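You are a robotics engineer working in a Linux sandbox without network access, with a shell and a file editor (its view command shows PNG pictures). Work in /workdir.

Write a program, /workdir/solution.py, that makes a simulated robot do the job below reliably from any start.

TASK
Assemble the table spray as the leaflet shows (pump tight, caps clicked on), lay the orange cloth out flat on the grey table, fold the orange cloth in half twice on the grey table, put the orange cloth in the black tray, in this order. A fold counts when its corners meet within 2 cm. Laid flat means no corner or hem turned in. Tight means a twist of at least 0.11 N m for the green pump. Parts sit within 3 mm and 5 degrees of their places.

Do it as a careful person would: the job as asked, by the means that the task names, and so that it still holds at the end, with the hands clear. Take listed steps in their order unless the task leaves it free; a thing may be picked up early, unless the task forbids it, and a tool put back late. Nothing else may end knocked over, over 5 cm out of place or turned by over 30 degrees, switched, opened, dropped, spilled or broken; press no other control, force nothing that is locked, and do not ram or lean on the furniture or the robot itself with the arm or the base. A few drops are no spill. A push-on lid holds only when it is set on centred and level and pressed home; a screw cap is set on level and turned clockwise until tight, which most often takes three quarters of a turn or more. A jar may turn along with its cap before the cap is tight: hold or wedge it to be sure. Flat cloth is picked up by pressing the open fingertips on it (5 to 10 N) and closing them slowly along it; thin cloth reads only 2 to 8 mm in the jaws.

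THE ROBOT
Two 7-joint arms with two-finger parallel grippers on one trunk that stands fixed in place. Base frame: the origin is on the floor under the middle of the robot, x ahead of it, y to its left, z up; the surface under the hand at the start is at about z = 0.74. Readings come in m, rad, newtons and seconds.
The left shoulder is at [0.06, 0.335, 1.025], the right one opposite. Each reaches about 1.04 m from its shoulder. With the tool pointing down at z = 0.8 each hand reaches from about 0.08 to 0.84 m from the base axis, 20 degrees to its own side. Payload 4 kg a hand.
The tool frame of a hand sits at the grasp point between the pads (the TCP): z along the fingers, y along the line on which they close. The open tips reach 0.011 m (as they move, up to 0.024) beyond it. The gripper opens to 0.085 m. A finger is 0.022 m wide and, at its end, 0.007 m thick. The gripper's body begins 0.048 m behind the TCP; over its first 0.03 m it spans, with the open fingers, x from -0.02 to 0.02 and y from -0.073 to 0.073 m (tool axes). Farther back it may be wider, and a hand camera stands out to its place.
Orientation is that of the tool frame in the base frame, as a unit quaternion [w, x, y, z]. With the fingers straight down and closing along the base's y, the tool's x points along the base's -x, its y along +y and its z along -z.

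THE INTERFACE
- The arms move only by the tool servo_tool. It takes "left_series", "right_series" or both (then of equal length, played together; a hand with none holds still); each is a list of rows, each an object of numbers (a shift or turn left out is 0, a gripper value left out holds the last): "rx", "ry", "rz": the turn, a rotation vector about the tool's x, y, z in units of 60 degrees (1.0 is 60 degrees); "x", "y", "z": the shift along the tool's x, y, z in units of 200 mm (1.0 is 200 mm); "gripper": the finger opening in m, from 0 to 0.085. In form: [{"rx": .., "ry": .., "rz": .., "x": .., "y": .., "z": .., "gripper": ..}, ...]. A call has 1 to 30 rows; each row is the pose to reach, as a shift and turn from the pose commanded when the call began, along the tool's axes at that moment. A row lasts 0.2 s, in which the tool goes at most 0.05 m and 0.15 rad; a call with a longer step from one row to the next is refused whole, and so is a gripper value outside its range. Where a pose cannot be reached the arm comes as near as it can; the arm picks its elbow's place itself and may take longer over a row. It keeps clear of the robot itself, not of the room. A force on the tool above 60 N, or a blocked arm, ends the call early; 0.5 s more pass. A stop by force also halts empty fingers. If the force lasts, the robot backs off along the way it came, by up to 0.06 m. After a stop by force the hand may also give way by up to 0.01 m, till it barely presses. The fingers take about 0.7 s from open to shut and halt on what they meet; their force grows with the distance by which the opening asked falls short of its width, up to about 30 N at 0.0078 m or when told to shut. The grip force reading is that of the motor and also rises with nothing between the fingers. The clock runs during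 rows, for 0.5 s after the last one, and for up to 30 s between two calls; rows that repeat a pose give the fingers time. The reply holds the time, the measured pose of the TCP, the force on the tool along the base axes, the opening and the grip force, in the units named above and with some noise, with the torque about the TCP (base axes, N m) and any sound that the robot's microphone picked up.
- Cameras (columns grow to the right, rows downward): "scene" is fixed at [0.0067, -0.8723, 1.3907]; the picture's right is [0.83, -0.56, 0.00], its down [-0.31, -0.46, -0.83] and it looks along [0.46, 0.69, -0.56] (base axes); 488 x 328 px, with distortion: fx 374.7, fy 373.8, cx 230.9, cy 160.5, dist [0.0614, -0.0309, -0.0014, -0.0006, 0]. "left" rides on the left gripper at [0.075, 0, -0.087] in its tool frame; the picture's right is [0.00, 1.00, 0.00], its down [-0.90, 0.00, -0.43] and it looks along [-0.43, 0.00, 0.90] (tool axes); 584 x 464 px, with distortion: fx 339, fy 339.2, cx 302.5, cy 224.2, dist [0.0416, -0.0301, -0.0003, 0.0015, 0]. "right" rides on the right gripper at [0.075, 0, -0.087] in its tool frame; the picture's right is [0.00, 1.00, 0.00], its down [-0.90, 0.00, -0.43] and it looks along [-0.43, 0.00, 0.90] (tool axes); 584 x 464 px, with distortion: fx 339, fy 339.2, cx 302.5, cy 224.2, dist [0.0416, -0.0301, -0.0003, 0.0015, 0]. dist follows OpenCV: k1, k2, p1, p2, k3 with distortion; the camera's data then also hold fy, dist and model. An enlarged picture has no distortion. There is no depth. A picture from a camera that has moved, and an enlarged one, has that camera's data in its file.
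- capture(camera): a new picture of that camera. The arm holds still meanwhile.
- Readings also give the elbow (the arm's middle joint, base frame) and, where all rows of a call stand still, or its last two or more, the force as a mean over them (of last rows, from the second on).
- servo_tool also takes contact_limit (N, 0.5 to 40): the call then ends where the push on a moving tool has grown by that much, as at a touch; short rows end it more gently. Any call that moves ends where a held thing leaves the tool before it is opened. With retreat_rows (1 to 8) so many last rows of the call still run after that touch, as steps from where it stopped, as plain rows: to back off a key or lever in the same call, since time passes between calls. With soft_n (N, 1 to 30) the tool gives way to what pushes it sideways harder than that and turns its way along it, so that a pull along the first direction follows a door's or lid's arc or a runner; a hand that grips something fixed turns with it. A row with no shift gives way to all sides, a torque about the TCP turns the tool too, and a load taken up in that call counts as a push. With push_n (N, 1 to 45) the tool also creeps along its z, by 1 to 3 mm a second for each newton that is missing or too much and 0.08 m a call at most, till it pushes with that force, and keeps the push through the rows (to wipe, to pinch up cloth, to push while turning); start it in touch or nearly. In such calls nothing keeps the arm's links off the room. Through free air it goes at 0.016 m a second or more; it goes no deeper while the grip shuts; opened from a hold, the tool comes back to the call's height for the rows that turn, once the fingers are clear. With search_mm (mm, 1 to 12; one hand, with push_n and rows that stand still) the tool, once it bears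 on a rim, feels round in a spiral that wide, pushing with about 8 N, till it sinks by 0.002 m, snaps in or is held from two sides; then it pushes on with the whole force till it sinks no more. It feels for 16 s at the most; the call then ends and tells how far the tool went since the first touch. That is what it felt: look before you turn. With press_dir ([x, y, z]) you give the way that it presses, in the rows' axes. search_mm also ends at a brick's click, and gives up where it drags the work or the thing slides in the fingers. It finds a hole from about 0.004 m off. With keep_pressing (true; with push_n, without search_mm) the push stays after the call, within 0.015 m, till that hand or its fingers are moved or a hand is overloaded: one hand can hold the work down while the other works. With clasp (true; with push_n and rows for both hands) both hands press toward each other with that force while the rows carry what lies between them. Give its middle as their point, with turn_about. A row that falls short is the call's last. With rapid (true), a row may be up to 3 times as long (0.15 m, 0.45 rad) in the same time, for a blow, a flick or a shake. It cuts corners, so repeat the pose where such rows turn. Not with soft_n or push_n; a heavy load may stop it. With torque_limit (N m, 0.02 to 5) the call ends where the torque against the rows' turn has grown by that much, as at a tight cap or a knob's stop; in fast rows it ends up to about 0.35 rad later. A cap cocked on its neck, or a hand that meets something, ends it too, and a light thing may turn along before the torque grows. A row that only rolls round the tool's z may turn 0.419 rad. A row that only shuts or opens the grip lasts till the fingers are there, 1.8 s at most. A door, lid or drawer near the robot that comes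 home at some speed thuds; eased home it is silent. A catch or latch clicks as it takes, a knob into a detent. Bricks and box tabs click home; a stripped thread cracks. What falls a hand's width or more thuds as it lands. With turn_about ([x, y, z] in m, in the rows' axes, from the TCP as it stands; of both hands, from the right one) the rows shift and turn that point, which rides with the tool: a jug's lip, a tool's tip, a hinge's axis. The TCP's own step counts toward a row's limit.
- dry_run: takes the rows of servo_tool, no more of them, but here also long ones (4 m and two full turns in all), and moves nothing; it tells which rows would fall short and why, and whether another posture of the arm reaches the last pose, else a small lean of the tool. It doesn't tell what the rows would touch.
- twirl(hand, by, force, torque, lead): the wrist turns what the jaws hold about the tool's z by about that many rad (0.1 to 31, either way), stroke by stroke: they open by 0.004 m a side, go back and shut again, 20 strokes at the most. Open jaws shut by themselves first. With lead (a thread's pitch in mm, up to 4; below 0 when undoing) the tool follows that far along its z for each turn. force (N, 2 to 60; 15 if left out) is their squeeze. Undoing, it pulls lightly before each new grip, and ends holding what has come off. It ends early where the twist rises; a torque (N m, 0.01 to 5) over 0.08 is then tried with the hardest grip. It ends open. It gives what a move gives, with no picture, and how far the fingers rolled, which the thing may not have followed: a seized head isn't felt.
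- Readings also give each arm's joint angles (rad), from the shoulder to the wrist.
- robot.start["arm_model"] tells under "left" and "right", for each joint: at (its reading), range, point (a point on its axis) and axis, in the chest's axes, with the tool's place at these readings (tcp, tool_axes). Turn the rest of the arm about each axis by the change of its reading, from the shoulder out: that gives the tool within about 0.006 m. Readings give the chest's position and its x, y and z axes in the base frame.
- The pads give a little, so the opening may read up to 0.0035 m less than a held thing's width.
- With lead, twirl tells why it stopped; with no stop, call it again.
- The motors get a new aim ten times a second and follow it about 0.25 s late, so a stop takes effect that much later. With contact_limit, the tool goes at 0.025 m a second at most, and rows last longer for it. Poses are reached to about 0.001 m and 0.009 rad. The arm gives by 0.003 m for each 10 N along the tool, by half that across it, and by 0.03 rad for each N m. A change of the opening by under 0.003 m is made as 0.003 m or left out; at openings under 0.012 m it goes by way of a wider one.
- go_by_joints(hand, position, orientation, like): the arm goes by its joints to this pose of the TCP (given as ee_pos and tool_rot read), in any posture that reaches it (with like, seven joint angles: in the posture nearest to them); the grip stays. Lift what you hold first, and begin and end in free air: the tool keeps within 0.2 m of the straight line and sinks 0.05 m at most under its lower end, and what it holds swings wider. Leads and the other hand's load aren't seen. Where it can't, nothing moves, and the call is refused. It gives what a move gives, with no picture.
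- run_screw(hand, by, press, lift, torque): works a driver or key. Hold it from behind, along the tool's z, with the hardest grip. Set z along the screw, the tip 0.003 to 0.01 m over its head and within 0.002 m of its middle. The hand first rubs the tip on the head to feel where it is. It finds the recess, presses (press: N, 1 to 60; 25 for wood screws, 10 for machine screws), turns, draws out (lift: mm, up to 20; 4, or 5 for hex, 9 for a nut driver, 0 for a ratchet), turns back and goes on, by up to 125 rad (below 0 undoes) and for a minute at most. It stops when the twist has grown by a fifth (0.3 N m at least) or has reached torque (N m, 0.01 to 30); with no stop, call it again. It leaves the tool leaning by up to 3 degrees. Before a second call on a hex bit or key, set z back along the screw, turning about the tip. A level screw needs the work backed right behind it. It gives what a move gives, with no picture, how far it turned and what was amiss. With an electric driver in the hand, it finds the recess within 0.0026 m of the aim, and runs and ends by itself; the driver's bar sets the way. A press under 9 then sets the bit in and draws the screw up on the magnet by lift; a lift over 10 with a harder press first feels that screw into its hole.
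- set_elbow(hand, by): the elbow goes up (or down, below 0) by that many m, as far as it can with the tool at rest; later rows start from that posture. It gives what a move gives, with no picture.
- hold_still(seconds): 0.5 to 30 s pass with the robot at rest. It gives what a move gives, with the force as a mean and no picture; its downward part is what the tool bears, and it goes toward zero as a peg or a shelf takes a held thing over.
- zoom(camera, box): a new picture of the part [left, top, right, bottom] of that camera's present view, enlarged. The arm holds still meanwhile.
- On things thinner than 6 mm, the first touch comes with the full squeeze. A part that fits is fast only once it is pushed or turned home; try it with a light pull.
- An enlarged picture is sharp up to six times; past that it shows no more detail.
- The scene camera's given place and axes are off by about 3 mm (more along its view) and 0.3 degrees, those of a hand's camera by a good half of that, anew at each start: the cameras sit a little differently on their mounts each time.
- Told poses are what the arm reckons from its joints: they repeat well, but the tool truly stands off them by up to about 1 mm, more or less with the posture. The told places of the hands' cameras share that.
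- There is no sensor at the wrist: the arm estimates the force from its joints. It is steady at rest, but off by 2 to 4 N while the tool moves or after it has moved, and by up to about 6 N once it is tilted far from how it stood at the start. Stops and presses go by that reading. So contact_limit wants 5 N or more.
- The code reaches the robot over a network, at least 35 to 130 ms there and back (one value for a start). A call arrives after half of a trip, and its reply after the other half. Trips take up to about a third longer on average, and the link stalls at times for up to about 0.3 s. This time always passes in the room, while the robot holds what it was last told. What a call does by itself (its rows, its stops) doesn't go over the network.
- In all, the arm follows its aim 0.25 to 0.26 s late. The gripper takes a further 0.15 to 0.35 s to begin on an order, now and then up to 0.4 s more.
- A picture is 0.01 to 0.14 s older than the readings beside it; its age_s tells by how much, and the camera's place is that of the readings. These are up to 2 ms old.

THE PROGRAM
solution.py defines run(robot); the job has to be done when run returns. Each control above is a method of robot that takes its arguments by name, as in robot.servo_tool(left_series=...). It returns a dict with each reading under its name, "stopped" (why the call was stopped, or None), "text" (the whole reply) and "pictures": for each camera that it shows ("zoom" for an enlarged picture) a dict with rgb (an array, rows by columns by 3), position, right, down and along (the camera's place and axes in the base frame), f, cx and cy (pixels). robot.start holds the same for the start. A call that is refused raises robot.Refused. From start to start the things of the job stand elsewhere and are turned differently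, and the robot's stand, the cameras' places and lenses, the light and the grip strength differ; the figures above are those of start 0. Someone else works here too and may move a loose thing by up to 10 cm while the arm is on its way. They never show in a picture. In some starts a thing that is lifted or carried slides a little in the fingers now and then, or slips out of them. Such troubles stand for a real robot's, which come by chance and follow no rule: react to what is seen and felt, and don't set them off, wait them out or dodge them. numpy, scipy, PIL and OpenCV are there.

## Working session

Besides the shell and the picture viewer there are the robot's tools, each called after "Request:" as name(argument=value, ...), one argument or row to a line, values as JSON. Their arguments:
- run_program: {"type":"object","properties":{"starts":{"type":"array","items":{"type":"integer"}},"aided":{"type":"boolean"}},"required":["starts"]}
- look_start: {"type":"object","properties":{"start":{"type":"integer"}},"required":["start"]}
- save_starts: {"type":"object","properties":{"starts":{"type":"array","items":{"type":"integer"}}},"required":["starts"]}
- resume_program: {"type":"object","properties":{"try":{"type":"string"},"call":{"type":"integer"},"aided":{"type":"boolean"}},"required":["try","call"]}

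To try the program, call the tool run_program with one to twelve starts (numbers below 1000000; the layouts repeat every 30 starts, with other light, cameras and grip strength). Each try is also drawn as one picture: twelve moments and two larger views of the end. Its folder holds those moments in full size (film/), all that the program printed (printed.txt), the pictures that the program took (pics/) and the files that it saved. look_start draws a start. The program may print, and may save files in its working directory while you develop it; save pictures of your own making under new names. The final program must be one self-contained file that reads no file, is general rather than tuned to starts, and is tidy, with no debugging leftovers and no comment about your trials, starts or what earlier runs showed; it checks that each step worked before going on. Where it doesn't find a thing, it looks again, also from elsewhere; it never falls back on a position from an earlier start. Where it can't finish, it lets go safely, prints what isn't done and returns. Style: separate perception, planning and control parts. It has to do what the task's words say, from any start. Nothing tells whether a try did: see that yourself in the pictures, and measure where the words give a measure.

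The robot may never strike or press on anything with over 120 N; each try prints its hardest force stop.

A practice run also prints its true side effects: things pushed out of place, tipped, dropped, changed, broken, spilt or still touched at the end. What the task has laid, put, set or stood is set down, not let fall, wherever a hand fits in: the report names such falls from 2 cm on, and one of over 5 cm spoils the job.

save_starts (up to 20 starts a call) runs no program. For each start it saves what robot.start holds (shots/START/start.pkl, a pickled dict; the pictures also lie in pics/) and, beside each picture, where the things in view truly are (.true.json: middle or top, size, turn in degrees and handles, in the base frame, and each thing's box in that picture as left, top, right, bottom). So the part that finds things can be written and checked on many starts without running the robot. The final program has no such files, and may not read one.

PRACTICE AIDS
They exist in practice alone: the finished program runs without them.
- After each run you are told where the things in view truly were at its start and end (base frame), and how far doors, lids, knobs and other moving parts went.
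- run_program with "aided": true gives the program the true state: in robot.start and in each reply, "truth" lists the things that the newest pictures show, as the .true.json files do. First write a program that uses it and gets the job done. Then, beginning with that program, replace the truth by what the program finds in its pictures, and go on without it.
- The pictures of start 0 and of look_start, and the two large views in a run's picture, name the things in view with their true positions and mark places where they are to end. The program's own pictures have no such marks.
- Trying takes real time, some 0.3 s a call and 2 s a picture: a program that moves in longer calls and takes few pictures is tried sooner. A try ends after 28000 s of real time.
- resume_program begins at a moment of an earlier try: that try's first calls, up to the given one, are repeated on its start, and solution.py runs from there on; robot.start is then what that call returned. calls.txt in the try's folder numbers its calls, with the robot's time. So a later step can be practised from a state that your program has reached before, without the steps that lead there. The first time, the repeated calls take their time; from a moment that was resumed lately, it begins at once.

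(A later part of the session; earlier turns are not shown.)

```bash
cd /workdir; cat src/43_assembly.py src/34_plan_spray.py
```

```text
class Assembly:
    """Puts the ring, the pump, the button and the cover on the bottle."""

    def __init__(self, arms, room):
        self.arms, self.room = arms, room
        self.hold = None                          # the right hand's pose while it has the bottle
        self.failed_holds = []
        self.squint = np.zeros(2)                 # the left camera's error, in axes that turn with the hand
        self.top = BOTTLE                         # the part whose mark shows on the bottle
        self.seated = None                        # the left hand's pose once the part in it is on its seat
        self.taken = None                         # its pose where it took the part
        self.tilt = 0.0                           # of the left hand against the part in it

    # ---- looking

    def sight(self, part, xy, height, yaw):
        """The exact place of the part's mark, if it is near xy."""
        for _ in range(3):
            self.arms.go({"left": sight_pose(xy, height, yaw)})
            view = self.arms.capture("left")
            clearness, seen = find_part([view], part, xy - 0.05, xy + 0.05, height=height)
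            if clearness < FAINT_MARK:
                return None
            if norm(seen - view.origin[:2]) < 0.0055:
                seen = centre_mark(self.arms.zoom("left", view, on_table([seen], height), 50), part, seen, height)
                return None if seen is None else seen - self.squint @ [heading(yaw), heading(yaw + 90)]
            xy = seen
        return None

    def still_there(self, side, part, xy, height):
        """A last glance before the hand goes down."""
        view = self.arms.capture(side)
        (here, _), (around, seen) = (find_part([view], part, xy - span, xy + span, height=height) for span in (0.005, 0.04))
        return around > 0.5 * FAINT_MARK and (here > 0.85 * around or norm(seen - xy) < 0.012)

    @property
    def top_height(self):
        return self.top.seat + self.top.mark_height

    def find_bottle(self, yaw=None):
        """Measures where the bottle stands, and looks round if it has gone."""
        room = self.room
        for attempt in range(4):
            way = yaw if yaw is not None else plan_attitude(
                lambda yaw, _: [sight_pose(room.places[BOTTLE], self.top_height, yaw)], 0.04, room.solids(), self.hold)[1]
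            xy = self.sight(self.top, room.places[BOTTLE], self.top_height, way)
            if xy is not None:
                room.note(BOTTLE, xy)
                return xy
            self.look_round(BOTTLE, attempt)
        raise Trouble("the bottle is not to be seen standing")

    def calibrate(self):
        """Measures the bottle from two opposite sides; half the difference is the camera's error."""
        room = self.room
        for _ in range(3):
            yaw = plan_attitude(lambda yaw, _: [sight_pose(room.places[BOTTLE], BOTTLE.height, yaw + turn)
                                                for turn in (0.0, 180.0)], 0.085, room.solids())[1]
            first, second = self.find_bottle(yaw), self.find_bottle(yaw + 180.0)
            if norm(first - second) < 0.011:
                self.squint = np.array([heading(yaw), heading(yaw + 90)]) @ (first - second) / 2
                return room.note(BOTTLE, (first + second) / 2)
        raise Trouble("the camera's pictures do not agree")

    def look_round(self, missed, attempt):
        """Finds the loose things anew, each time from other places; every other time, not where one was missed."""
        self.let_bottle_go()
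        room, views = self.room, look_down(self.arms, ["left"], VIEW_SHIFTS[attempt % len(VIEW_SHIFTS)])["left"]
        for part in {missed, *room.places}:
            mark = (self.top, self.top_height) if part is BOTTLE else (part, None)
            ruled_out = [room.places[part]] if part is missed and part in room.places and attempt % 2 else []
            note_part(room, views, part, *mark, ruled_out)

    def search(self, part, attempt):
        """Looks round for a loose part; if that did not help, moves the cloth, which may lie on it."""
        if attempt % 3 == 1 and part is not PUMP:
            self.let_bottle_go()
            ClothWork(self.arms, self.room).move_aside()
        self.look_round(part, attempt)

    # ---- the bottle

    def shift_bottle(self, way, yaw):
        """Carries the bottle along the way, so near the table that it would stay upright if it slipped."""
        arms, room = self.arms, self.room
        grasp = grip_pose(BOTTLE, room.places[BOTTLE], room.bottle_height - BOTTLE.height, yaw)
        if self.close_on(self.top, room.places[BOTTLE], self.top_height, grasp, 0.062):
            arms.move("left", grasp.raised(0.004), speed=0.004)
            arms.move("left", *(grasp.shifted(np.r_[xy - way[0], 0.004]) for xy in way), speed=0.018, contact_limit=8)
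            arms.move("left", arms.pose("left").at_z(grasp.p[2] - 0.002), speed=0.002, contact_limit=5)
            room.note(BOTTLE, arms.pose("left").p[:2])
        arms.grip("left", 0.062)
        arms.move("left", arms.pose("left").raised(0.07), speed=GENTLE)
        self.find_bottle()

    def hold_bottle(self):
        """Tells whether the right hand has got hold of the bottle."""
        arms, room = self.arms, self.room
        for _ in range(3):
            xy = self.find_bottle()
            margin, pose = plan_hold(xy, room, self.failed_holds)
            if margin < -0.004:
                break
            if (arms.go({"right": pose.raised(room.bottle_height + 0.012)}, 0.085)
                    and self.still_there("right", self.top, xy, self.top_height)):
                if not arms.move("right", pose, speed=0.015, contact_limit=12)["stopped"]:
                    arms.stand(["right"], [0.056, 0.05, 0.046, 0.042, 0.0, 0.0])
                self.hold = pose
                arms.busy.add("right")
                if self.gripping("right", BOTTLE):
                    return True
                self.let_bottle_go()
            self.failed_holds.append(pose)
        return False

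    def let_bottle_go(self):
        if self.hold is not None:
            self.arms.go({"left": parked("left")})
            self.arms.grip("right", 0.085)
            self.arms.move("right", self.hold.raised(self.room.bottle_height + 0.012), speed=GENTLE)
            self.hold = None
            self.arms.busy.clear()

    # ---- the parts

    def gripping(self, side, part):
        return -0.0045 < self.arms.opening(side) - 2 * part.radius < 0.0015

    def close_on(self, part, xy, height, grasp, opening):
        """Goes down round the part whose mark is at xy and that height, and shuts the fingers."""
        arms = self.arms
        if not (arms.go({"left": grasp.raised(0.06)}, opening) and self.still_there("left", part, xy, height)):
            return False
        for _ in range(2):
            if arms.miss("left", grasp) > 0.002:
                arms.move("left", grasp, speed=SLOW, contact_limit=7)
        if arms.miss("left", grasp) > 0.002:
            return False
        arms.settle("left", grasp)
        return arms.grip("left", 0.0) > 0.008

    def choose_attitude(self, part):
        """The yaw and tilt for taking the part; the right hand makes way if that helps."""
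        margin, *attitude = plan_pick(part, self.room, self.hold)
        alone = plan_pick(part, self.room, None)
        if margin >= min(0.006, alone[0]):
            return attitude
        self.let_bottle_go()
        return alone[1:]

    def take(self, part):
        arms, room, misses = self.arms, self.room, 0
        for _ in range(9):
            xy = None
            if part in room.places:
                yaw, tilt = self.choose_attitude(part)
                xy = self.sight(part, room.places[part], part.stands + part.mark_height, yaw)
            if xy is None:
                self.search(part, misses)
                misses += 1
                continue
            room.note(part, xy)
            grasp = grip_pose(part, xy, part.stands, yaw, tilt)
            if self.close_on(part, xy, part.stands + part.mark_height, grasp, open_for(part)) and self.gripping("left", part):
                arms.move("left", grasp.raised(0.095 if part is PUMP else 0.01), speed=0.012)
                if self.gripping("left", part):
                    del room.places[part]
                    self.tilt, self.taken = tilt, grasp
                    return
            arms.grip("left", open_for(part))
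        raise Trouble(f"the {part.name} cannot be taken")

    def put_back(self):
        """Sets a part that is still in the left hand down where it was taken."""
        arms = self.arms
        if self.taken is not None and 0.008 < arms.opening("left") < 0.034 and arms.state["left_finger_force"] > 10:
            arms.travel({"left": self.taken.raised(0.1)})
            arms.move("left", self.taken, speed=SLOW, contact_limit=6)
            arms.grip("left", arms.opening("left") + 0.02)

    def bring(self, part):
        """Lowers the part onto the bottle till it bears; tells whether it got there in the hand."""
        arms, room = self.arms, self.room
        for _ in range(3):
            if self.hold is None and not self.hold_bottle():
                break
            hold, yaw = self.hold, plan_fitting(part, room, self.hold, self.tilt)
            xy = self.find_bottle(yaw)
            if not self.gripping("left", part):
                break
            if self.hold is not None:
                above = grip_pose(part, xy, room.bottle_height + 0.008, yaw, self.tilt)
                self.seated = grip_pose(part, xy, part.seat, yaw, self.tilt)
                arms.move("left", above.at_z(max(arms.pose("left").p[2], above.p[2])), above, speed=GENTLE)
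                arms.settle("left", above, 0.0003)
                if self.gripping("left", part):
                    arms.move("left", self.seated, speed=0.004, contact_limit=6)
                return self.gripping("left", part)
            self.failed_holds.append(hold)
        return False

    def short_of_seat(self):
        return self.arms.pose("left").p[2] - self.seated.p[2]

    def push(self, force, rows=8, **options):
        down = [float(value) for value in self.arms.pose("left").axes.T @ -UP]
        self.arms.stand(["left"], [0.0] * rows, push_n=force, press_dir=down, **options)

    def feel_in(self, force, enough):
        """Feels for the way in, in ever wider spirals, till the part is that near its seat."""
        for width in (3, 6):
            if self.short_of_seat() > enough:
                self.push(force, 3, search_mm=width)

    def leave(self, part):
        self.arms.grip("left", 2 * part.radius + 0.012)
        self.arms.move("left", self.arms.pose("left").raised(0.06), speed=GENTLE)
        self.room.bottle_height = max(self.room.bottle_height, part.seat + part.height)

    def slip_on(self, part):
        self.feel_in(5, 0.003)
        self.leave(part)
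        return True

    def twirl(self, by, torque):
        """Turns the pump; tells whether the twist rose to that torque."""
        reply = self.arms.call("twirl", hand="left", by=by, force=15.0, torque=torque, lead=math.copysign(3.0, by))
        return "twist" in (reply["stopped"] or "")

    def screw_on(self, part):
        self.feel_in(6, 0.0095)
        tight = any(self.twirl(16.0, 0.16) for _ in range(2))
        if tight:
            self.twirl(0.5, 0.25)
        self.leave(part)
        return tight

    def clicked(self):
        return any("snap" in sound or "click" in sound for sound in self.arms.sounds)

    def click_on(self, part):
        """Pushes the cap home; if no click is heard, presses it with the fingertips and feels how high it stands."""
        arms = self.arms
        arms.sounds.clear()
        self.push(14)
        if not self.clicked():
            self.push(22)
            self.feel_in(22, 0.0025)
        self.leave(part)
        if self.clicked():
            return True
        top = fingertips(self.room.places[BOTTLE], part.seat + part.height, self.seated.yaw)
        arms.grip("left", 0.0)
        arms.move("left", top.raised(0.015), top.raised(-0.003), speed=0.004, contact_limit=6)
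        pressed = arms.pose("left").p[2] > top.p[2] - 0.002
        if pressed:
            self.push(28, 10)
        home = pressed and abs(arms.pose("left").p[2] - top.p[2]) < 0.002
        arms.move("left", self.seated.raised(0.06), speed=GENTLE, grip=open_for(part))
        return home

    def gap_below(self, part):
        """How far the part stands off its seat, by comparison with the ring; None if it is not on the bottle."""
        xy = self.room.places[BOTTLE]
        if part is BUTTON:                        # it shows only from above
            return 0.0 if self.still_there("left", part, xy, part.seat + part.height) else None
        view = self.arms.capture("right")
        gap, ring_gap = gap_below(view, part, xy), gap_below(view, RING, xy)
        return None if None in (gap, ring_gap) else gap - min(ring_gap, 0.007)

    def take_again(self, part, gap):
        """Grips a part that sits on the bottle but is not fast; a pump that went on askew is undone."""
        arms = self.arms
        arms.move("left", self.seated.raised(0.05), self.seated.raised(gap), speed=SLOW, grip=open_for(part))
        arms.grip("left", 0.0)
        if part is PUMP and gap > 0.002:
            self.twirl(-8.0, 0.3)
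            arms.grip("left", 0.0)
            self.push(5)

    def mount(self, part, means):
        """Fits the part and checks it; one that got lost on the way is looked for on the table."""
        for attempt in range(4):
            station = plan_station(self.room, self.failed_holds) if self.hold is None else None
            if station is not None:
                self.shift_bottle(*station)
            self.take(part)
            if self.bring(part):
                if self.fasten(part, means):
                    return
            else:
                self.put_back()
            self.arms.grip("left", open_for(part))
            self.look_round(part, attempt)
        raise Trouble(f"the {part.name} does not go on")

    def fasten(self, part, means):
        """Tells whether the part has come to sit fast and fully down."""
        for _ in range(3):
            fast, gap = means(part), self.gap_below(part)
            if gap is None or fast and gap < 0.0025:
                return gap is not None
            self.take_again(part, gap)
        return False

    def run(self):
        self.calibrate()
        try:
            for part, means in ((RING, self.slip_on), (PUMP, self.screw_on), (BUTTON, self.click_on), (COVER, self.click_on)):
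                self.mount(part, means)
                if part in (PUMP, COVER):
                    self.top = part
        finally:
            self.put_back()
            self.let_bottle_go()
        self.find_bottle()

    def set_aside(self, mat):
        """Takes the finished spray out of the cloth's way."""
        def worth(spot):
            return min(spot[1] - mat.y, 0.33)

        for _ in range(2):
            plan = next(plan_shift(self.room, worth), None) if worth(self.room.places[BOTTLE]) < 0.27 else None
            if plan is not None and worth(plan[0][-1]) > worth(self.room.places[BOTTLE]) + 0.02:
                self.shift_bottle(*plan)


# ======================================================================================
# Planning: the spray. The right hand holds the bottle from the side, the left one brings the parts.
# ======================================================================================

SIGHT_RANGE = 0.25                                # from the camera down to a mark that is measured
HOLD_HEIGHT, HOLD_BEYOND = 0.056, 0.012           # the holding hand's TCP over the table; the bottle's axis ahead of it
YAWS = np.arange(0.0, 360.0, 15.0)


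def sight_pose(xy, height, yaw):
    return Pose(np.zeros(3), yaw).placing(CAMERA_AT, at(xy, height + SIGHT_RANGE))


def grip_pose(part, xy, underside, yaw, tilt=0.0):
    """The left hand's pose with the upright part in it; a tilt turns the hand about the line on which it closes."""
    pads = at(xy, underside + part.grip - 0.02 + 0.011 * abs(math.sin(math.radians(tilt))))
    return Pose(np.zeros(3), yaw, heading(yaw) * tilt).placing([0, 0, 0.02], pads)


def open_for(part):
    return 2 * part.radius + 0.02


def beside(other, poses, opening):
    """The left hand's margin to the right one, which stands still at other."""
    if other is None:
        return AMPLE
    return min([AMPLE] + [arm_gap({"left": pose, "right": other}, opening) for pose in poses])


def plan_attitude(route, opening, solids, other=None, tilts=(0.0,)):
    """(margin, yaw, tilt) for the left hand, where route gives its poses for a yaw and a tilt."""
    def rate(yaw, tilt):
        poses = route(yaw, tilt)
        margin = min(fitness("left", poses, opening, solids), beside(other, poses, opening))
        worth = min(margin, 0.02) - 2e-5 * abs(wrist_roll("left", poses[0])) - 0.0012 * abs(tilt)
        return worth, (margin, float(yaw), tilt)

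    return best(rate(yaw, tilt) for tilt in tilts for yaw in YAWS)[1]


def plan_pick(part, room, other):
    """(margin, yaw, tilt) for measuring a part, taking it and carrying it to the bottle."""
    xy = room.places[part]
    margin, yaw, tilt = plan_attitude(
        lambda yaw, tilt: [grip_pose(part, xy, part.stands, yaw, tilt), sight_pose(xy, part.stands + part.mark_height, yaw)],
        open_for(part), room.solids([part]), other, (0.0,) if part is PUMP else (0.0, 12.0, -12.0))
    carried = [overhead("left", Pose(at(place, 0.1), yaw)).raised(0.025 - part.grip)
               for place in np.linspace(xy, room.places[BOTTLE], 5)[:-1]]
    return min(margin, beside(other, carried, 2 * part.radius)), yaw, tilt


def plan_fitting(part, room, other, tilt):
    """The yaw for measuring the bottle with the part in hand, and for setting the part on it."""
    def route(yaw, tilt):
        sight = sight_pose(room.places[BOTTLE], BOTTLE.height, yaw)
        return [grip_pose(part, room.places[BOTTLE], part.seat, yaw, tilt), sight, sight.raised(0.025 - part.grip)]

    return plan_attitude(route, 2 * part.radius + 0.012, room.solids([BOTTLE]), other, (tilt,))[1]


def plan_hold(xy, room, failed=()):
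    """(margin, pose) for the right hand on a bottle at xy, its camera up and its arm far from the loose parts.
    Holds like those that have failed are spurned."""
    def rate(azimuth, dip):
        way = heading(azimuth)
        pose = Pose(at(xy - way * HOLD_BEYOND, HOLD_HEIGHT), azimuth + 180.0, way * (90.0 - dip))
        askew = abs(azimuth - bearing(pose.wrist - SHOULDER["right"]) - 8.0)
        margin = min(fitness("right", [pose.raised(rise) for rise in (0.0, 0.06, 0.19)], 0.085, solids),
                     0.3 * (pose.wrist[0] - 0.1),  # nearer to the trunk, the wrist is in the other arm's way
                     (askew - 30.0) * 0.001)      # a level hand in line with its arm winds the wrist to its stops
        if margin > 0:
            margin = min(margin, max(beside(pose, [grip_pose(RING, xy, RING.seat, azimuth + turn)], 0.04)
                                     for turn in (90.0, 180.0, 270.0)))
        arm = np.linspace(pose.p, pose.wrist, 8)[2:, :2]
        apart = min([0.14] + [np.linalg.norm(arm - place, axis=1).min() for place in room.loose()])
        spurned = sum(norm(pose.wrist - other.wrist) < 0.1 for other in failed)
        return min(margin, 0.008) + 0.04 * apart - 1e-4 * dip + 2e-5 * askew - 0.009 * spurned, (margin, pose)

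    solids = room.obstacles([BOTTLE])
    return best(rate(azimuth, dip) for azimuth in np.arange(0.0, 161.0, 8.0) for dip in (10.0, 16.0))[1]


def ways_across(room, solids, step=0.0125):
    """For each roomy spot that the bottle can reach over free table, the points on the way there."""
    start = room.places[BOTTLE]
    first = tuple(np.maximum((start - (room.edge + 0.06, -0.1)) // step, 0).astype(int))
    spots = grid(start - np.array(first) * step, np.maximum(start + step, (0.76, room.left_end - 0.06)), step)
    gaps = np.min([solid.distance(on_table(spots.reshape(-1, 2), 0.005)) for solid in solids], axis=0).reshape(spots.shape[:2])
    free = set(zip(*np.nonzero(gaps >= min(BOTTLE.radius + 0.008, gaps[first]))))
    ways, queue = {}, [(0.0, first, ())]
    while queue:
        length, cell, way = heapq.heappop(queue)
        if cell in free and cell not in ways:
            ways[cell] = (*way, cell)
            for dx, dy in itertools.product((-1, 0, 1), repeat=2):
                effort = math.hypot(dx, dy) * (1.0 if gaps[cell] > 0.04 else 2.0)
                heapq.heappush(queue, (length + effort, (cell[0] + dx, cell[1] + dy), ways[cell]))
    return [np.array([spots[cell] for cell in way]) for (x, y), way in ways.items() if gaps[x, y] > 0.055 and x % 2 == y % 2 == 0]


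def plan_shift(room, worth, count=12):
    """(way, yaw) for carrying the bottle just above the table, to the spots of most worth first."""
    solids, underside = room.obstacles([BOTTLE]), room.bottle_height - BOTTLE.height
    for way in sorted(ways_across(room, solids), key=lambda way: 0.001 * len(way) - worth(way[-1]))[:count]:
        margin, yaw, _ = plan_attitude(
            lambda yaw, _: [grip_pose(BOTTLE, xy, underside, yaw) for xy in (*way[::6], way[-1])], 0.06, solids)
        if margin > 0.003:
            yield way, yaw


def plan_station(room, failed):
    """The way for the bottle to take so that the hands have room round it; None if they have that where it stands."""
    def roomy(xy):
        return min([0.1] + [norm(xy - place) for place in room.loose()])

    def worth(xy):
        return roomy(xy) - sum(0.02 for pose in failed if norm(pose.p[:2] - xy) < 0.08)

    start = room.places[BOTTLE]
    if plan_hold(start, room)[0] > 0.006 and worth(start) > 0.061:
        return None
    return next(((way, yaw) for way, yaw in plan_shift(room, worth, 80) if plan_hold(way[-1], room)[0] > 0.008), None)
```

```bash
cd /workdir; for s in 151 153; do echo "== $s"; grep -vE "^  \[" runs/066_start$s/log.txt | cut -c1-170 | sed 's/array//g'; done
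```

```text
== 151
ROOM 0.28000000000000014 Block(xy=([0.8508, 0.1995]), angle=1.866473741177836, half=(0.0965, np.float64(0.24751131776845264)), height=0.265, slope=np.float64(0.57414
MAT Mat(end=np.float64(0.6000000000000002), y=np.float64(0.015000000000000291))
STATION None
TOOK yellow ring 0.0
HELD True 0 16
HOOK bears yellow ring True rel [0, 1] off 0 tilt 0 | bottle tilt 0
HOOK gap yellow ring 0.0 rel [0, 1] off 0 tilt 0 | bottle tilt 0
TOOK green pump 0.0
HOOK bears green pump True rel [0, 1] off 14 tilt 0 | bottle tilt 0
HOOK gap green pump 0.0005999999999999981 rel [0, 0] off 0 tilt 0 | bottle tilt 0
TOOK spray button 0.0
HOOK bears spray button True rel [3, 2] off 7 tilt 1 | bottle tilt 0
GONE left spray button
HOOK gap spray button None rel [37, 15] off -144 tilt 90 | bottle tilt 0
STATION [0.446 0.276]
SEARCHED spray button 0
STAGE aside 326.2
UNWOUND left
SEEN aside t 340.6 sides [221, 306, 108, 162] gaps [0, 79, 9, 1] area 0.0287 hem 0.67 0 True | true 0.33 err1 240 err2 259 tray [-23, 285]
PINCH True [5]
SEEN aside t 388.1 sides [184, 168, 212, 122] gaps [1, 9, 7, 12] area 0.0318 hem 0.50 493 True | true 0.37 err1 103 err2 194 tray [-70, 205]
SEARCHED spray button 1
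UNWOUND left
SEARCHED spray button 2
SEARCHED spray button 3
UNWOUND left
STAGE aside 452.3
SEEN aside t 460.2 sides [121, 184, 167, 211] gaps [12, 1, 10, 6] area 0.0317 hem 0.50 469 True | true 0.37 err1 103 err2 194 tray [-71, 206]
PINCH True [5]
SEEN aside t 503.0 sides [41, 183, 126, 211] gaps [7, 0, 16, 4] area 0.0242 hem 0.39 755 True | true 0.28 err1 90 err2 138 tray [-59, 203]
SEARCHED spray button 4
UNWOUND left
SEARCHED spray button 5
SEARCHED spray button 6
UNWOUND left
STAGE aside 566.6
SEEN aside t 572.0 sides [60, 183, 127, 198] gaps [4, 0, 16, 4] area 0.0242 hem 0.38 731 True | true 0.28 err1 90 err2 138 tray [-60, 203]
PINCH True [3]
SEEN aside t 613.6 sides [231, 147, 101, 231] gaps [39, 4, 11, 0] area 0.0274 hem 0.23 626 True | true 0.31 err1 230 err2 247 tray [-88, 209]
SEARCHED spray button 7
UNWOUND left
SEARCHED spray button 8
== 153
ROOM 0.17600000000000007 Block(xy=([ 0.7399, -0.0245]), angle=-2.454604597852874, half=(0.0965, 0.21), height=0.265, slope=np.float64(0.5746985244718598), hollow=Fal
MAT Mat(end=np.float64(0.505), y=np.float64(0.015000000000000291))
STATION [0.291  0.3347]
UNWOUND left
SEARCHED yellow ring 0
UNWOUND left
TOOK yellow ring 0.0
HELD True 0 112
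HOOK bears yellow ring True rel [-1, -1] off 0 tilt 0 | bottle tilt 0
HOOK gap yellow ring 0.0 rel [-1, 0] off 0 tilt 0 | bottle tilt 0
TOOK green pump 0.0
HOOK bears green pump True rel [0, 0] off 6 tilt 0 | bottle tilt 0
HOOK gap green pump 0.0007999999999999986 rel [0, 0] off 0 tilt 0 | bottle tilt 0
UNWOUND left
SEARCHED spray button 0
STAGE aside 313.0
SEEN aside t 321.6 sides [222, 235, 133, 224] gaps [83, 21, 8, 0] area 0.0304 hem 0.00 0 True | true 0.39 err1 236 err2 276 tray [37, 315]
PINCH True [8]
SEEN aside t 367.7 sides [154, 146, 240, 110] gaps [18, 4, 35, 9] area 0.0240 hem 0.00 0 True | true 0.31 err1 89 err2 214 tray [70, 242]
UNWOUND right
SEARCHED spray button 1
UNWOUND left
TOOK spray button 0.0
GONE right green pump
HELD True 1 128
HOOK bears spray button True rel [0, 1] off 6 tilt 0 | bottle tilt 0
HOOK gap spray button 0.0 rel [0, 0] off 0 tilt 0 | bottle tilt 0
TOOK blue cover 0.0
GONE right green pump
GONE right green pump
UNWOUND right
GONE right green pump
HELD False 4 None
HOOK bears blue cover False rel [119, 205] off 135 tilt 0 | bottle tilt 0
UNWOUND left
STATION [0.343 0.4  ]
TOOK blue cover -12.0
UNWOUND left
UNWOUND left
UNWOUND right
UNWOUND left
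UNWOUND left
UNWOUND right
UNWOUND left
UNWOUND left
GONE right green pump
HELD False 7 None
HOOK bears blue cover False rel [68, 142] off 134 tilt 15 | bottle tilt 0
UNWOUND left
STATION [0.294 0.46 ]
UNWOUND left
SEARCHED blue cover 0
STAGE aside 774.4
SEEN aside t 781.7 sides [117, 143, 81, 118] gaps [3, 0, 0, 0] area 0.0132 hem 0.01 0 True | true 0.31 err1 89 err2 214 tray [103, 242]
PINCH True [7]
SEEN aside t 830.0 sides [136, 82, 170, 109] gaps [7, 1, 3, 10] area 0.0141 hem 0.00 0 True | true 0.21 err1 52 err2 94 tray [73, 224]
SEARCHED blue cover 1
UNWOUND left
SEARCHED blue cover 2
SEARCHED blue cover 3
UNWOUND left
STAGE aside 892.4
SEEN aside t 899.4 sides [136, 83, 170, 108] gaps [6, 2, 3, 10] area 0.0140 hem 0.00 0 True | true 0.21 err1 52 err2 94 tray [74, 224]
PINCH True [6]
SEEN aside t 950.9 sides [102, 85, 125, 77] gaps [5, 1, 3, 13] area 0.0081 hem 0.00 0 True | true 0.25 err1 75 err2 123 tray [99, 209]
SEARCHED blue cover 4
UNWOUND left
SEARCHED blue cover 5
SEARCHED blue cover 6
UNWOUND left
STAGE aside 1031.0
SEEN aside t 1037.7 sides [100, 81, 125, 81] gaps [5, 2, 0, 16] area 0.0084 hem 0.00 0 True | true 0.25 err1 75 err2 123 tray [99, 208]
PINCH True [11]
SEEN aside t 1084.8 sides [108, 81, 121, 64] gaps [6, 5, 0, 19] area 0.0071 hem 0.00 0 True | true 0.26 err1 32 err2 122 tray [124, 220]
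UNWOUND right
SEARCHED blue cover 7
UNWOUND left
SEARCHED blue cover 8
```

```bash
cd /workdir; ls; wc -l src/*; ls runs | tail -20; ls runs/066_start153 | head -30
```

```text
__pycache__
data.jsonl
dev
log.txt
pics
runs
shots
solution.py
src
src_old
src_v2
src_v3
start0
tools
v
     5 src/00_head.py
   118 src/10_base.py
    45 src/12_solids.py
    74 src/20_view.py
   228 src/22_cloth.py
    93 src/24_room.py
   120 src/26_parts.py
    46 src/28_survey.py
   126 src/30_planning.py
   323 src/32_plan_cloth.py
   125 src/34_plan_spray.py
   193 src/40_control.py
    56 src/41_survey.py
   275 src/42_cloth_work.py
   327 src/43_assembly.py
    16 src/50_job.py
  2170 total
063_start163
063_start166
063_start168
063_start171
063_start173
063_start179
064_start163
065_start163
066_start150
066_start151
066_start153
066_start155
066_start156
066_start160
066_start162
066_start164
066_start165
066_start167
066_start169
066_start170
002_cap.pkl
003_cap.pkl
005_cap.pkl
006_cap.pkl
008_cap.pkl
009_cap.pkl
011_cap.pkl
012_cap.pkl
014_cap.pkl
015_cap.pkl
017_cap.pkl
018_cap.pkl
021_cap.pkl
022_zoom.pkl
024_cap.pkl
025_zoom.pkl
027_cap.pkl
037_cap.pkl
038_zoom.pkl
040_cap.pkl
041_zoom.pkl
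043_cap.pkl
050_cap.pkl
052_cap.pkl
054_cap.pkl
056_cap.pkl
058_cap.pkl
062_cap.pkl
063_zoom.pkl
065_cap.pkl
```

```bash
cd /workdir; cat src/00_head.py src/10_base.py src/20_view.py
```

```text
"""Assembles the table spray, lays the cloth flat, folds it twice and puts it in the tray.

The file has four parts: geometry; perception, which turns pictures into places and shapes; planning, which turns
those into poses; and control, which moves the arms and checks each step before it goes on.
"""
import heapq
import itertools
import math
from dataclasses import dataclass, field, replace

import cv2
import numpy as np
from scipy import ndimage
from scipy.optimize import least_squares
from scipy.spatial import KDTree
from scipy.spatial.transform import Rotation

# ======================================================================================
# Geometry (base frame, metres; angles in degrees)
# ======================================================================================

TABLE_Z = 0.74
SIDES = ("left", "right")
SHOULDER = {"left": np.array([0.06, 0.335, 1.025]), "right": np.array([0.06, -0.335, 1.025])}
WRIST_TO_TCP = 0.31
CAMERA_AT = np.array([0.075, 0.0, -0.087])
FINGERS_DOWN = np.diag([-1.0, 1.0, -1.0])
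UP = np.array([0.0, 0.0, 1.0])
AHEAD, LEFTWARD = np.eye(2)


class Trouble(Exception):
    """A step did not work and cannot be mended."""


def norm(v):
    return float(np.linalg.norm(v))


def unit(v):
    return np.asarray(v, float) / max(norm(v), 1e-12)


def heading(angle):
    return np.array([math.cos(math.radians(angle)), math.sin(math.radians(angle))])


def bearing(v):
    return math.degrees(math.atan2(v[1], v[0]))


def left_of(v):
    return np.array([-v[1], v[0]])


def nearest_turn(angle, near):
    """The angle, give or take full turns, that lies closest to near."""
    return near + (angle - near + 180.0) % 360.0 - 180.0


def at(xy, height):
    """The point so high above the table."""
    return np.array([xy[0], xy[1], TABLE_Z + height])


def tip_reach(opening):
    """How far the fingertips stand out beyond the TCP: they swing on links."""
    return math.sqrt(0.05715 ** 2 - (opening / 2 - 0.0052) ** 2) - 0.0322


def lean_matrix(lean):
    return Rotation.from_rotvec(np.radians([lean[1], -lean[0], 0.0])).as_matrix()


@dataclass(frozen=True)
class Pose:
    """A tool pose. At yaw 0 the hand's camera is on the robot's side. The fingers point
    away from straight down by the level vector lean."""
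    p: np.ndarray
    yaw: float
    lean: np.ndarray = field(default_factory=lambda: np.zeros(2))

    @classmethod
    def from_reading(cls, position, quaternion):
        w, x, y, z = quaternion
        axes = Rotation.from_quat([x, y, z, w]).as_matrix()
        lean = unit(axes[:2, 2]) * math.degrees(math.atan2(norm(axes[:2, 2]), -axes[2, 2]))
        return cls(np.array(position, float), bearing(-(lean_matrix(lean).T @ axes)[:, 0]), lean)

    @property
    def axes(self):
        return lean_matrix(self.lean) @ Rotation.from_euler("z", self.yaw, degrees=True).as_matrix() @ FINGERS_DOWN

    @property
    def wrist(self):
        return self.p - WRIST_TO_TCP * self.axes[:, 2]

    def shifted(self, by):
        return replace(self, p=self.p + by)

    def raised(self, by):
        return self.shifted(UP * by)

    def at_z(self, z):
        return self.raised(z - self.p[2])

    def placing(self, local, point):
        """This attitude, moved so that the tool-frame point local lies at point."""
        return replace(self, p=np.asarray(point, float) - self.axes @ local)

    def toward(self, other, share):
        return Pose(self.p + (other.p - self.p) * share, self.yaw + (other.yaw - self.yaw) * share,
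                    self.lean + (other.lean - self.lean) * share)


def neutral_yaw(side, pose):
    """The yaw at which the last joint is in the middle of its range."""
    return bearing(pose.wrist - SHOULDER[side]) + 180.0


def wrist_roll(side, pose):
    return nearest_turn(pose.yaw - neutral_yaw(side, pose), 0.0)


# ======================================================================================
# Perception: pictures
# ======================================================================================


class View:
    """One picture with its camera; colours are balanced so that the table is a neutral grey of about 1."""

    def __init__(self, picture, grey=None):
        self.origin = np.array(picture["position"], float)
        self.axes = np.array([picture["right"], picture["down"], picture["along"]], float)
        self.matrix = np.array([[picture["f"], 0, picture["cx"]], [0, picture.get("fy", picture["f"]), picture["cy"]],
                                [0, 0, 1.0]])
        self.lens = np.zeros(5) if picture.get("dist") is None else np.array(picture["dist"], float)
        rgb = np.asarray(picture["rgb"], np.float32)
        self.clear = self._beside_fingers(*rgb.shape[:2])
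        self.grey = self._table_grey(rgb) if grey is None else grey
        self.rgb = rgb / self.grey

    def _beside_fingers(self, rows, columns):
        """The pixels that open fingers leave free."""
        x = (np.arange(columns) - self.matrix[0, 2]) / self.matrix[0, 0]
        y = (np.arange(rows) - self.matrix[1, 2])[:, None] / self.matrix[1, 1]
        return (y < 0.12) | ((np.abs(x) < 0.31) & (y < 0.6))

    def _table_grey(self, rgb):
        pixels = cv2.blur(rgb, (5, 5))[::4, ::4][self.clear[::4, ::4]]
        pixels = pixels[np.ptp(pixels, axis=1) < 0.3 * pixels.max(axis=1)]
        level = pixels.mean(axis=1)
        return np.median(pixels[level >= np.median(level)], axis=0).astype(np.float32)

    def project(self, points):
        local = (np.atleast_2d(points) - self.origin) @ self.axes.T
        x, y = (np.clip(local[:, k] / np.maximum(local[:, 2], 1e-3), -1.6, 1.6) for k in (0, 1))
        k1, k2, p1, p2, k3 = self.lens
        square = np.minimum(x * x + y * y, 1.5)
        swell = 1 + square * (k1 + square * (k2 + square * k3))
        bent = np.c_[x * swell + 2 * p1 * x * y + p2 * (square + 2 * x * x),
                     y * swell + p1 * (square + 2 * y * y) + 2 * p2 * x * y]
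        return bent * np.diag(self.matrix)[:2] + self.matrix[:2, 2]

    def rays(self, pixels):
        flat = cv2.undistortPoints(np.array(pixels, float).reshape(-1, 1, 2), self.matrix, self.lens).reshape(-1, 2)
        rays = np.c_[flat, np.ones(len(flat))] @ self.axes
        return rays / np.linalg.norm(rays, axis=1, keepdims=True)

    def on_level(self, pixels, height):
        """Where the pixels' rays meet the level so high above the table."""
        rays = self.rays(pixels)
        return self.origin[:2] + rays[:, :2] * (TABLE_Z + height - self.origin[2]) / np.minimum(rays[:, 2:], -1e-3)

    def sample(self, image, points):
        """The image's values at points (any shape by 3); NaN where they are out of sight."""
        pixels = self.project(points.reshape(-1, 3))[:, ::-1].T
        seen = ndimage.map_coordinates(self.clear.astype(np.uint8), pixels, order=0) > 0
        values = ndimage.map_coordinates(image.astype(np.float32), pixels, order=1, mode="nearest")
        return np.where(seen, values, np.nan).reshape(points.shape[:-1])

    def box_round(self, points, margin=6):
        pixels = self.project(points)
        low, high = pixels.min(axis=0) - margin, pixels.max(axis=0) + margin
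        size = np.array(self.rgb.shape[1::-1]) - 1
        return [int(value) for value in (*np.clip(low, 0, size - 20), *np.clip(high, 20, size))]

    def orange(self):
        red, green, blue = np.moveaxis(cv2.GaussianBlur(self.rgb, (0, 0), 1.0), 2, 0) + 0.01
        return (blue < 0.42 * red) & (green < 0.70 * red) & (red > 0.15) & self.clear


def on_table(xy, height=0.0):
    """Points (any shape by 2) lifted to a level."""
    xy = np.asarray(xy, float)
    return np.concatenate([xy, np.full((*xy.shape[:-1], 1), TABLE_Z + height)], axis=-1)
```

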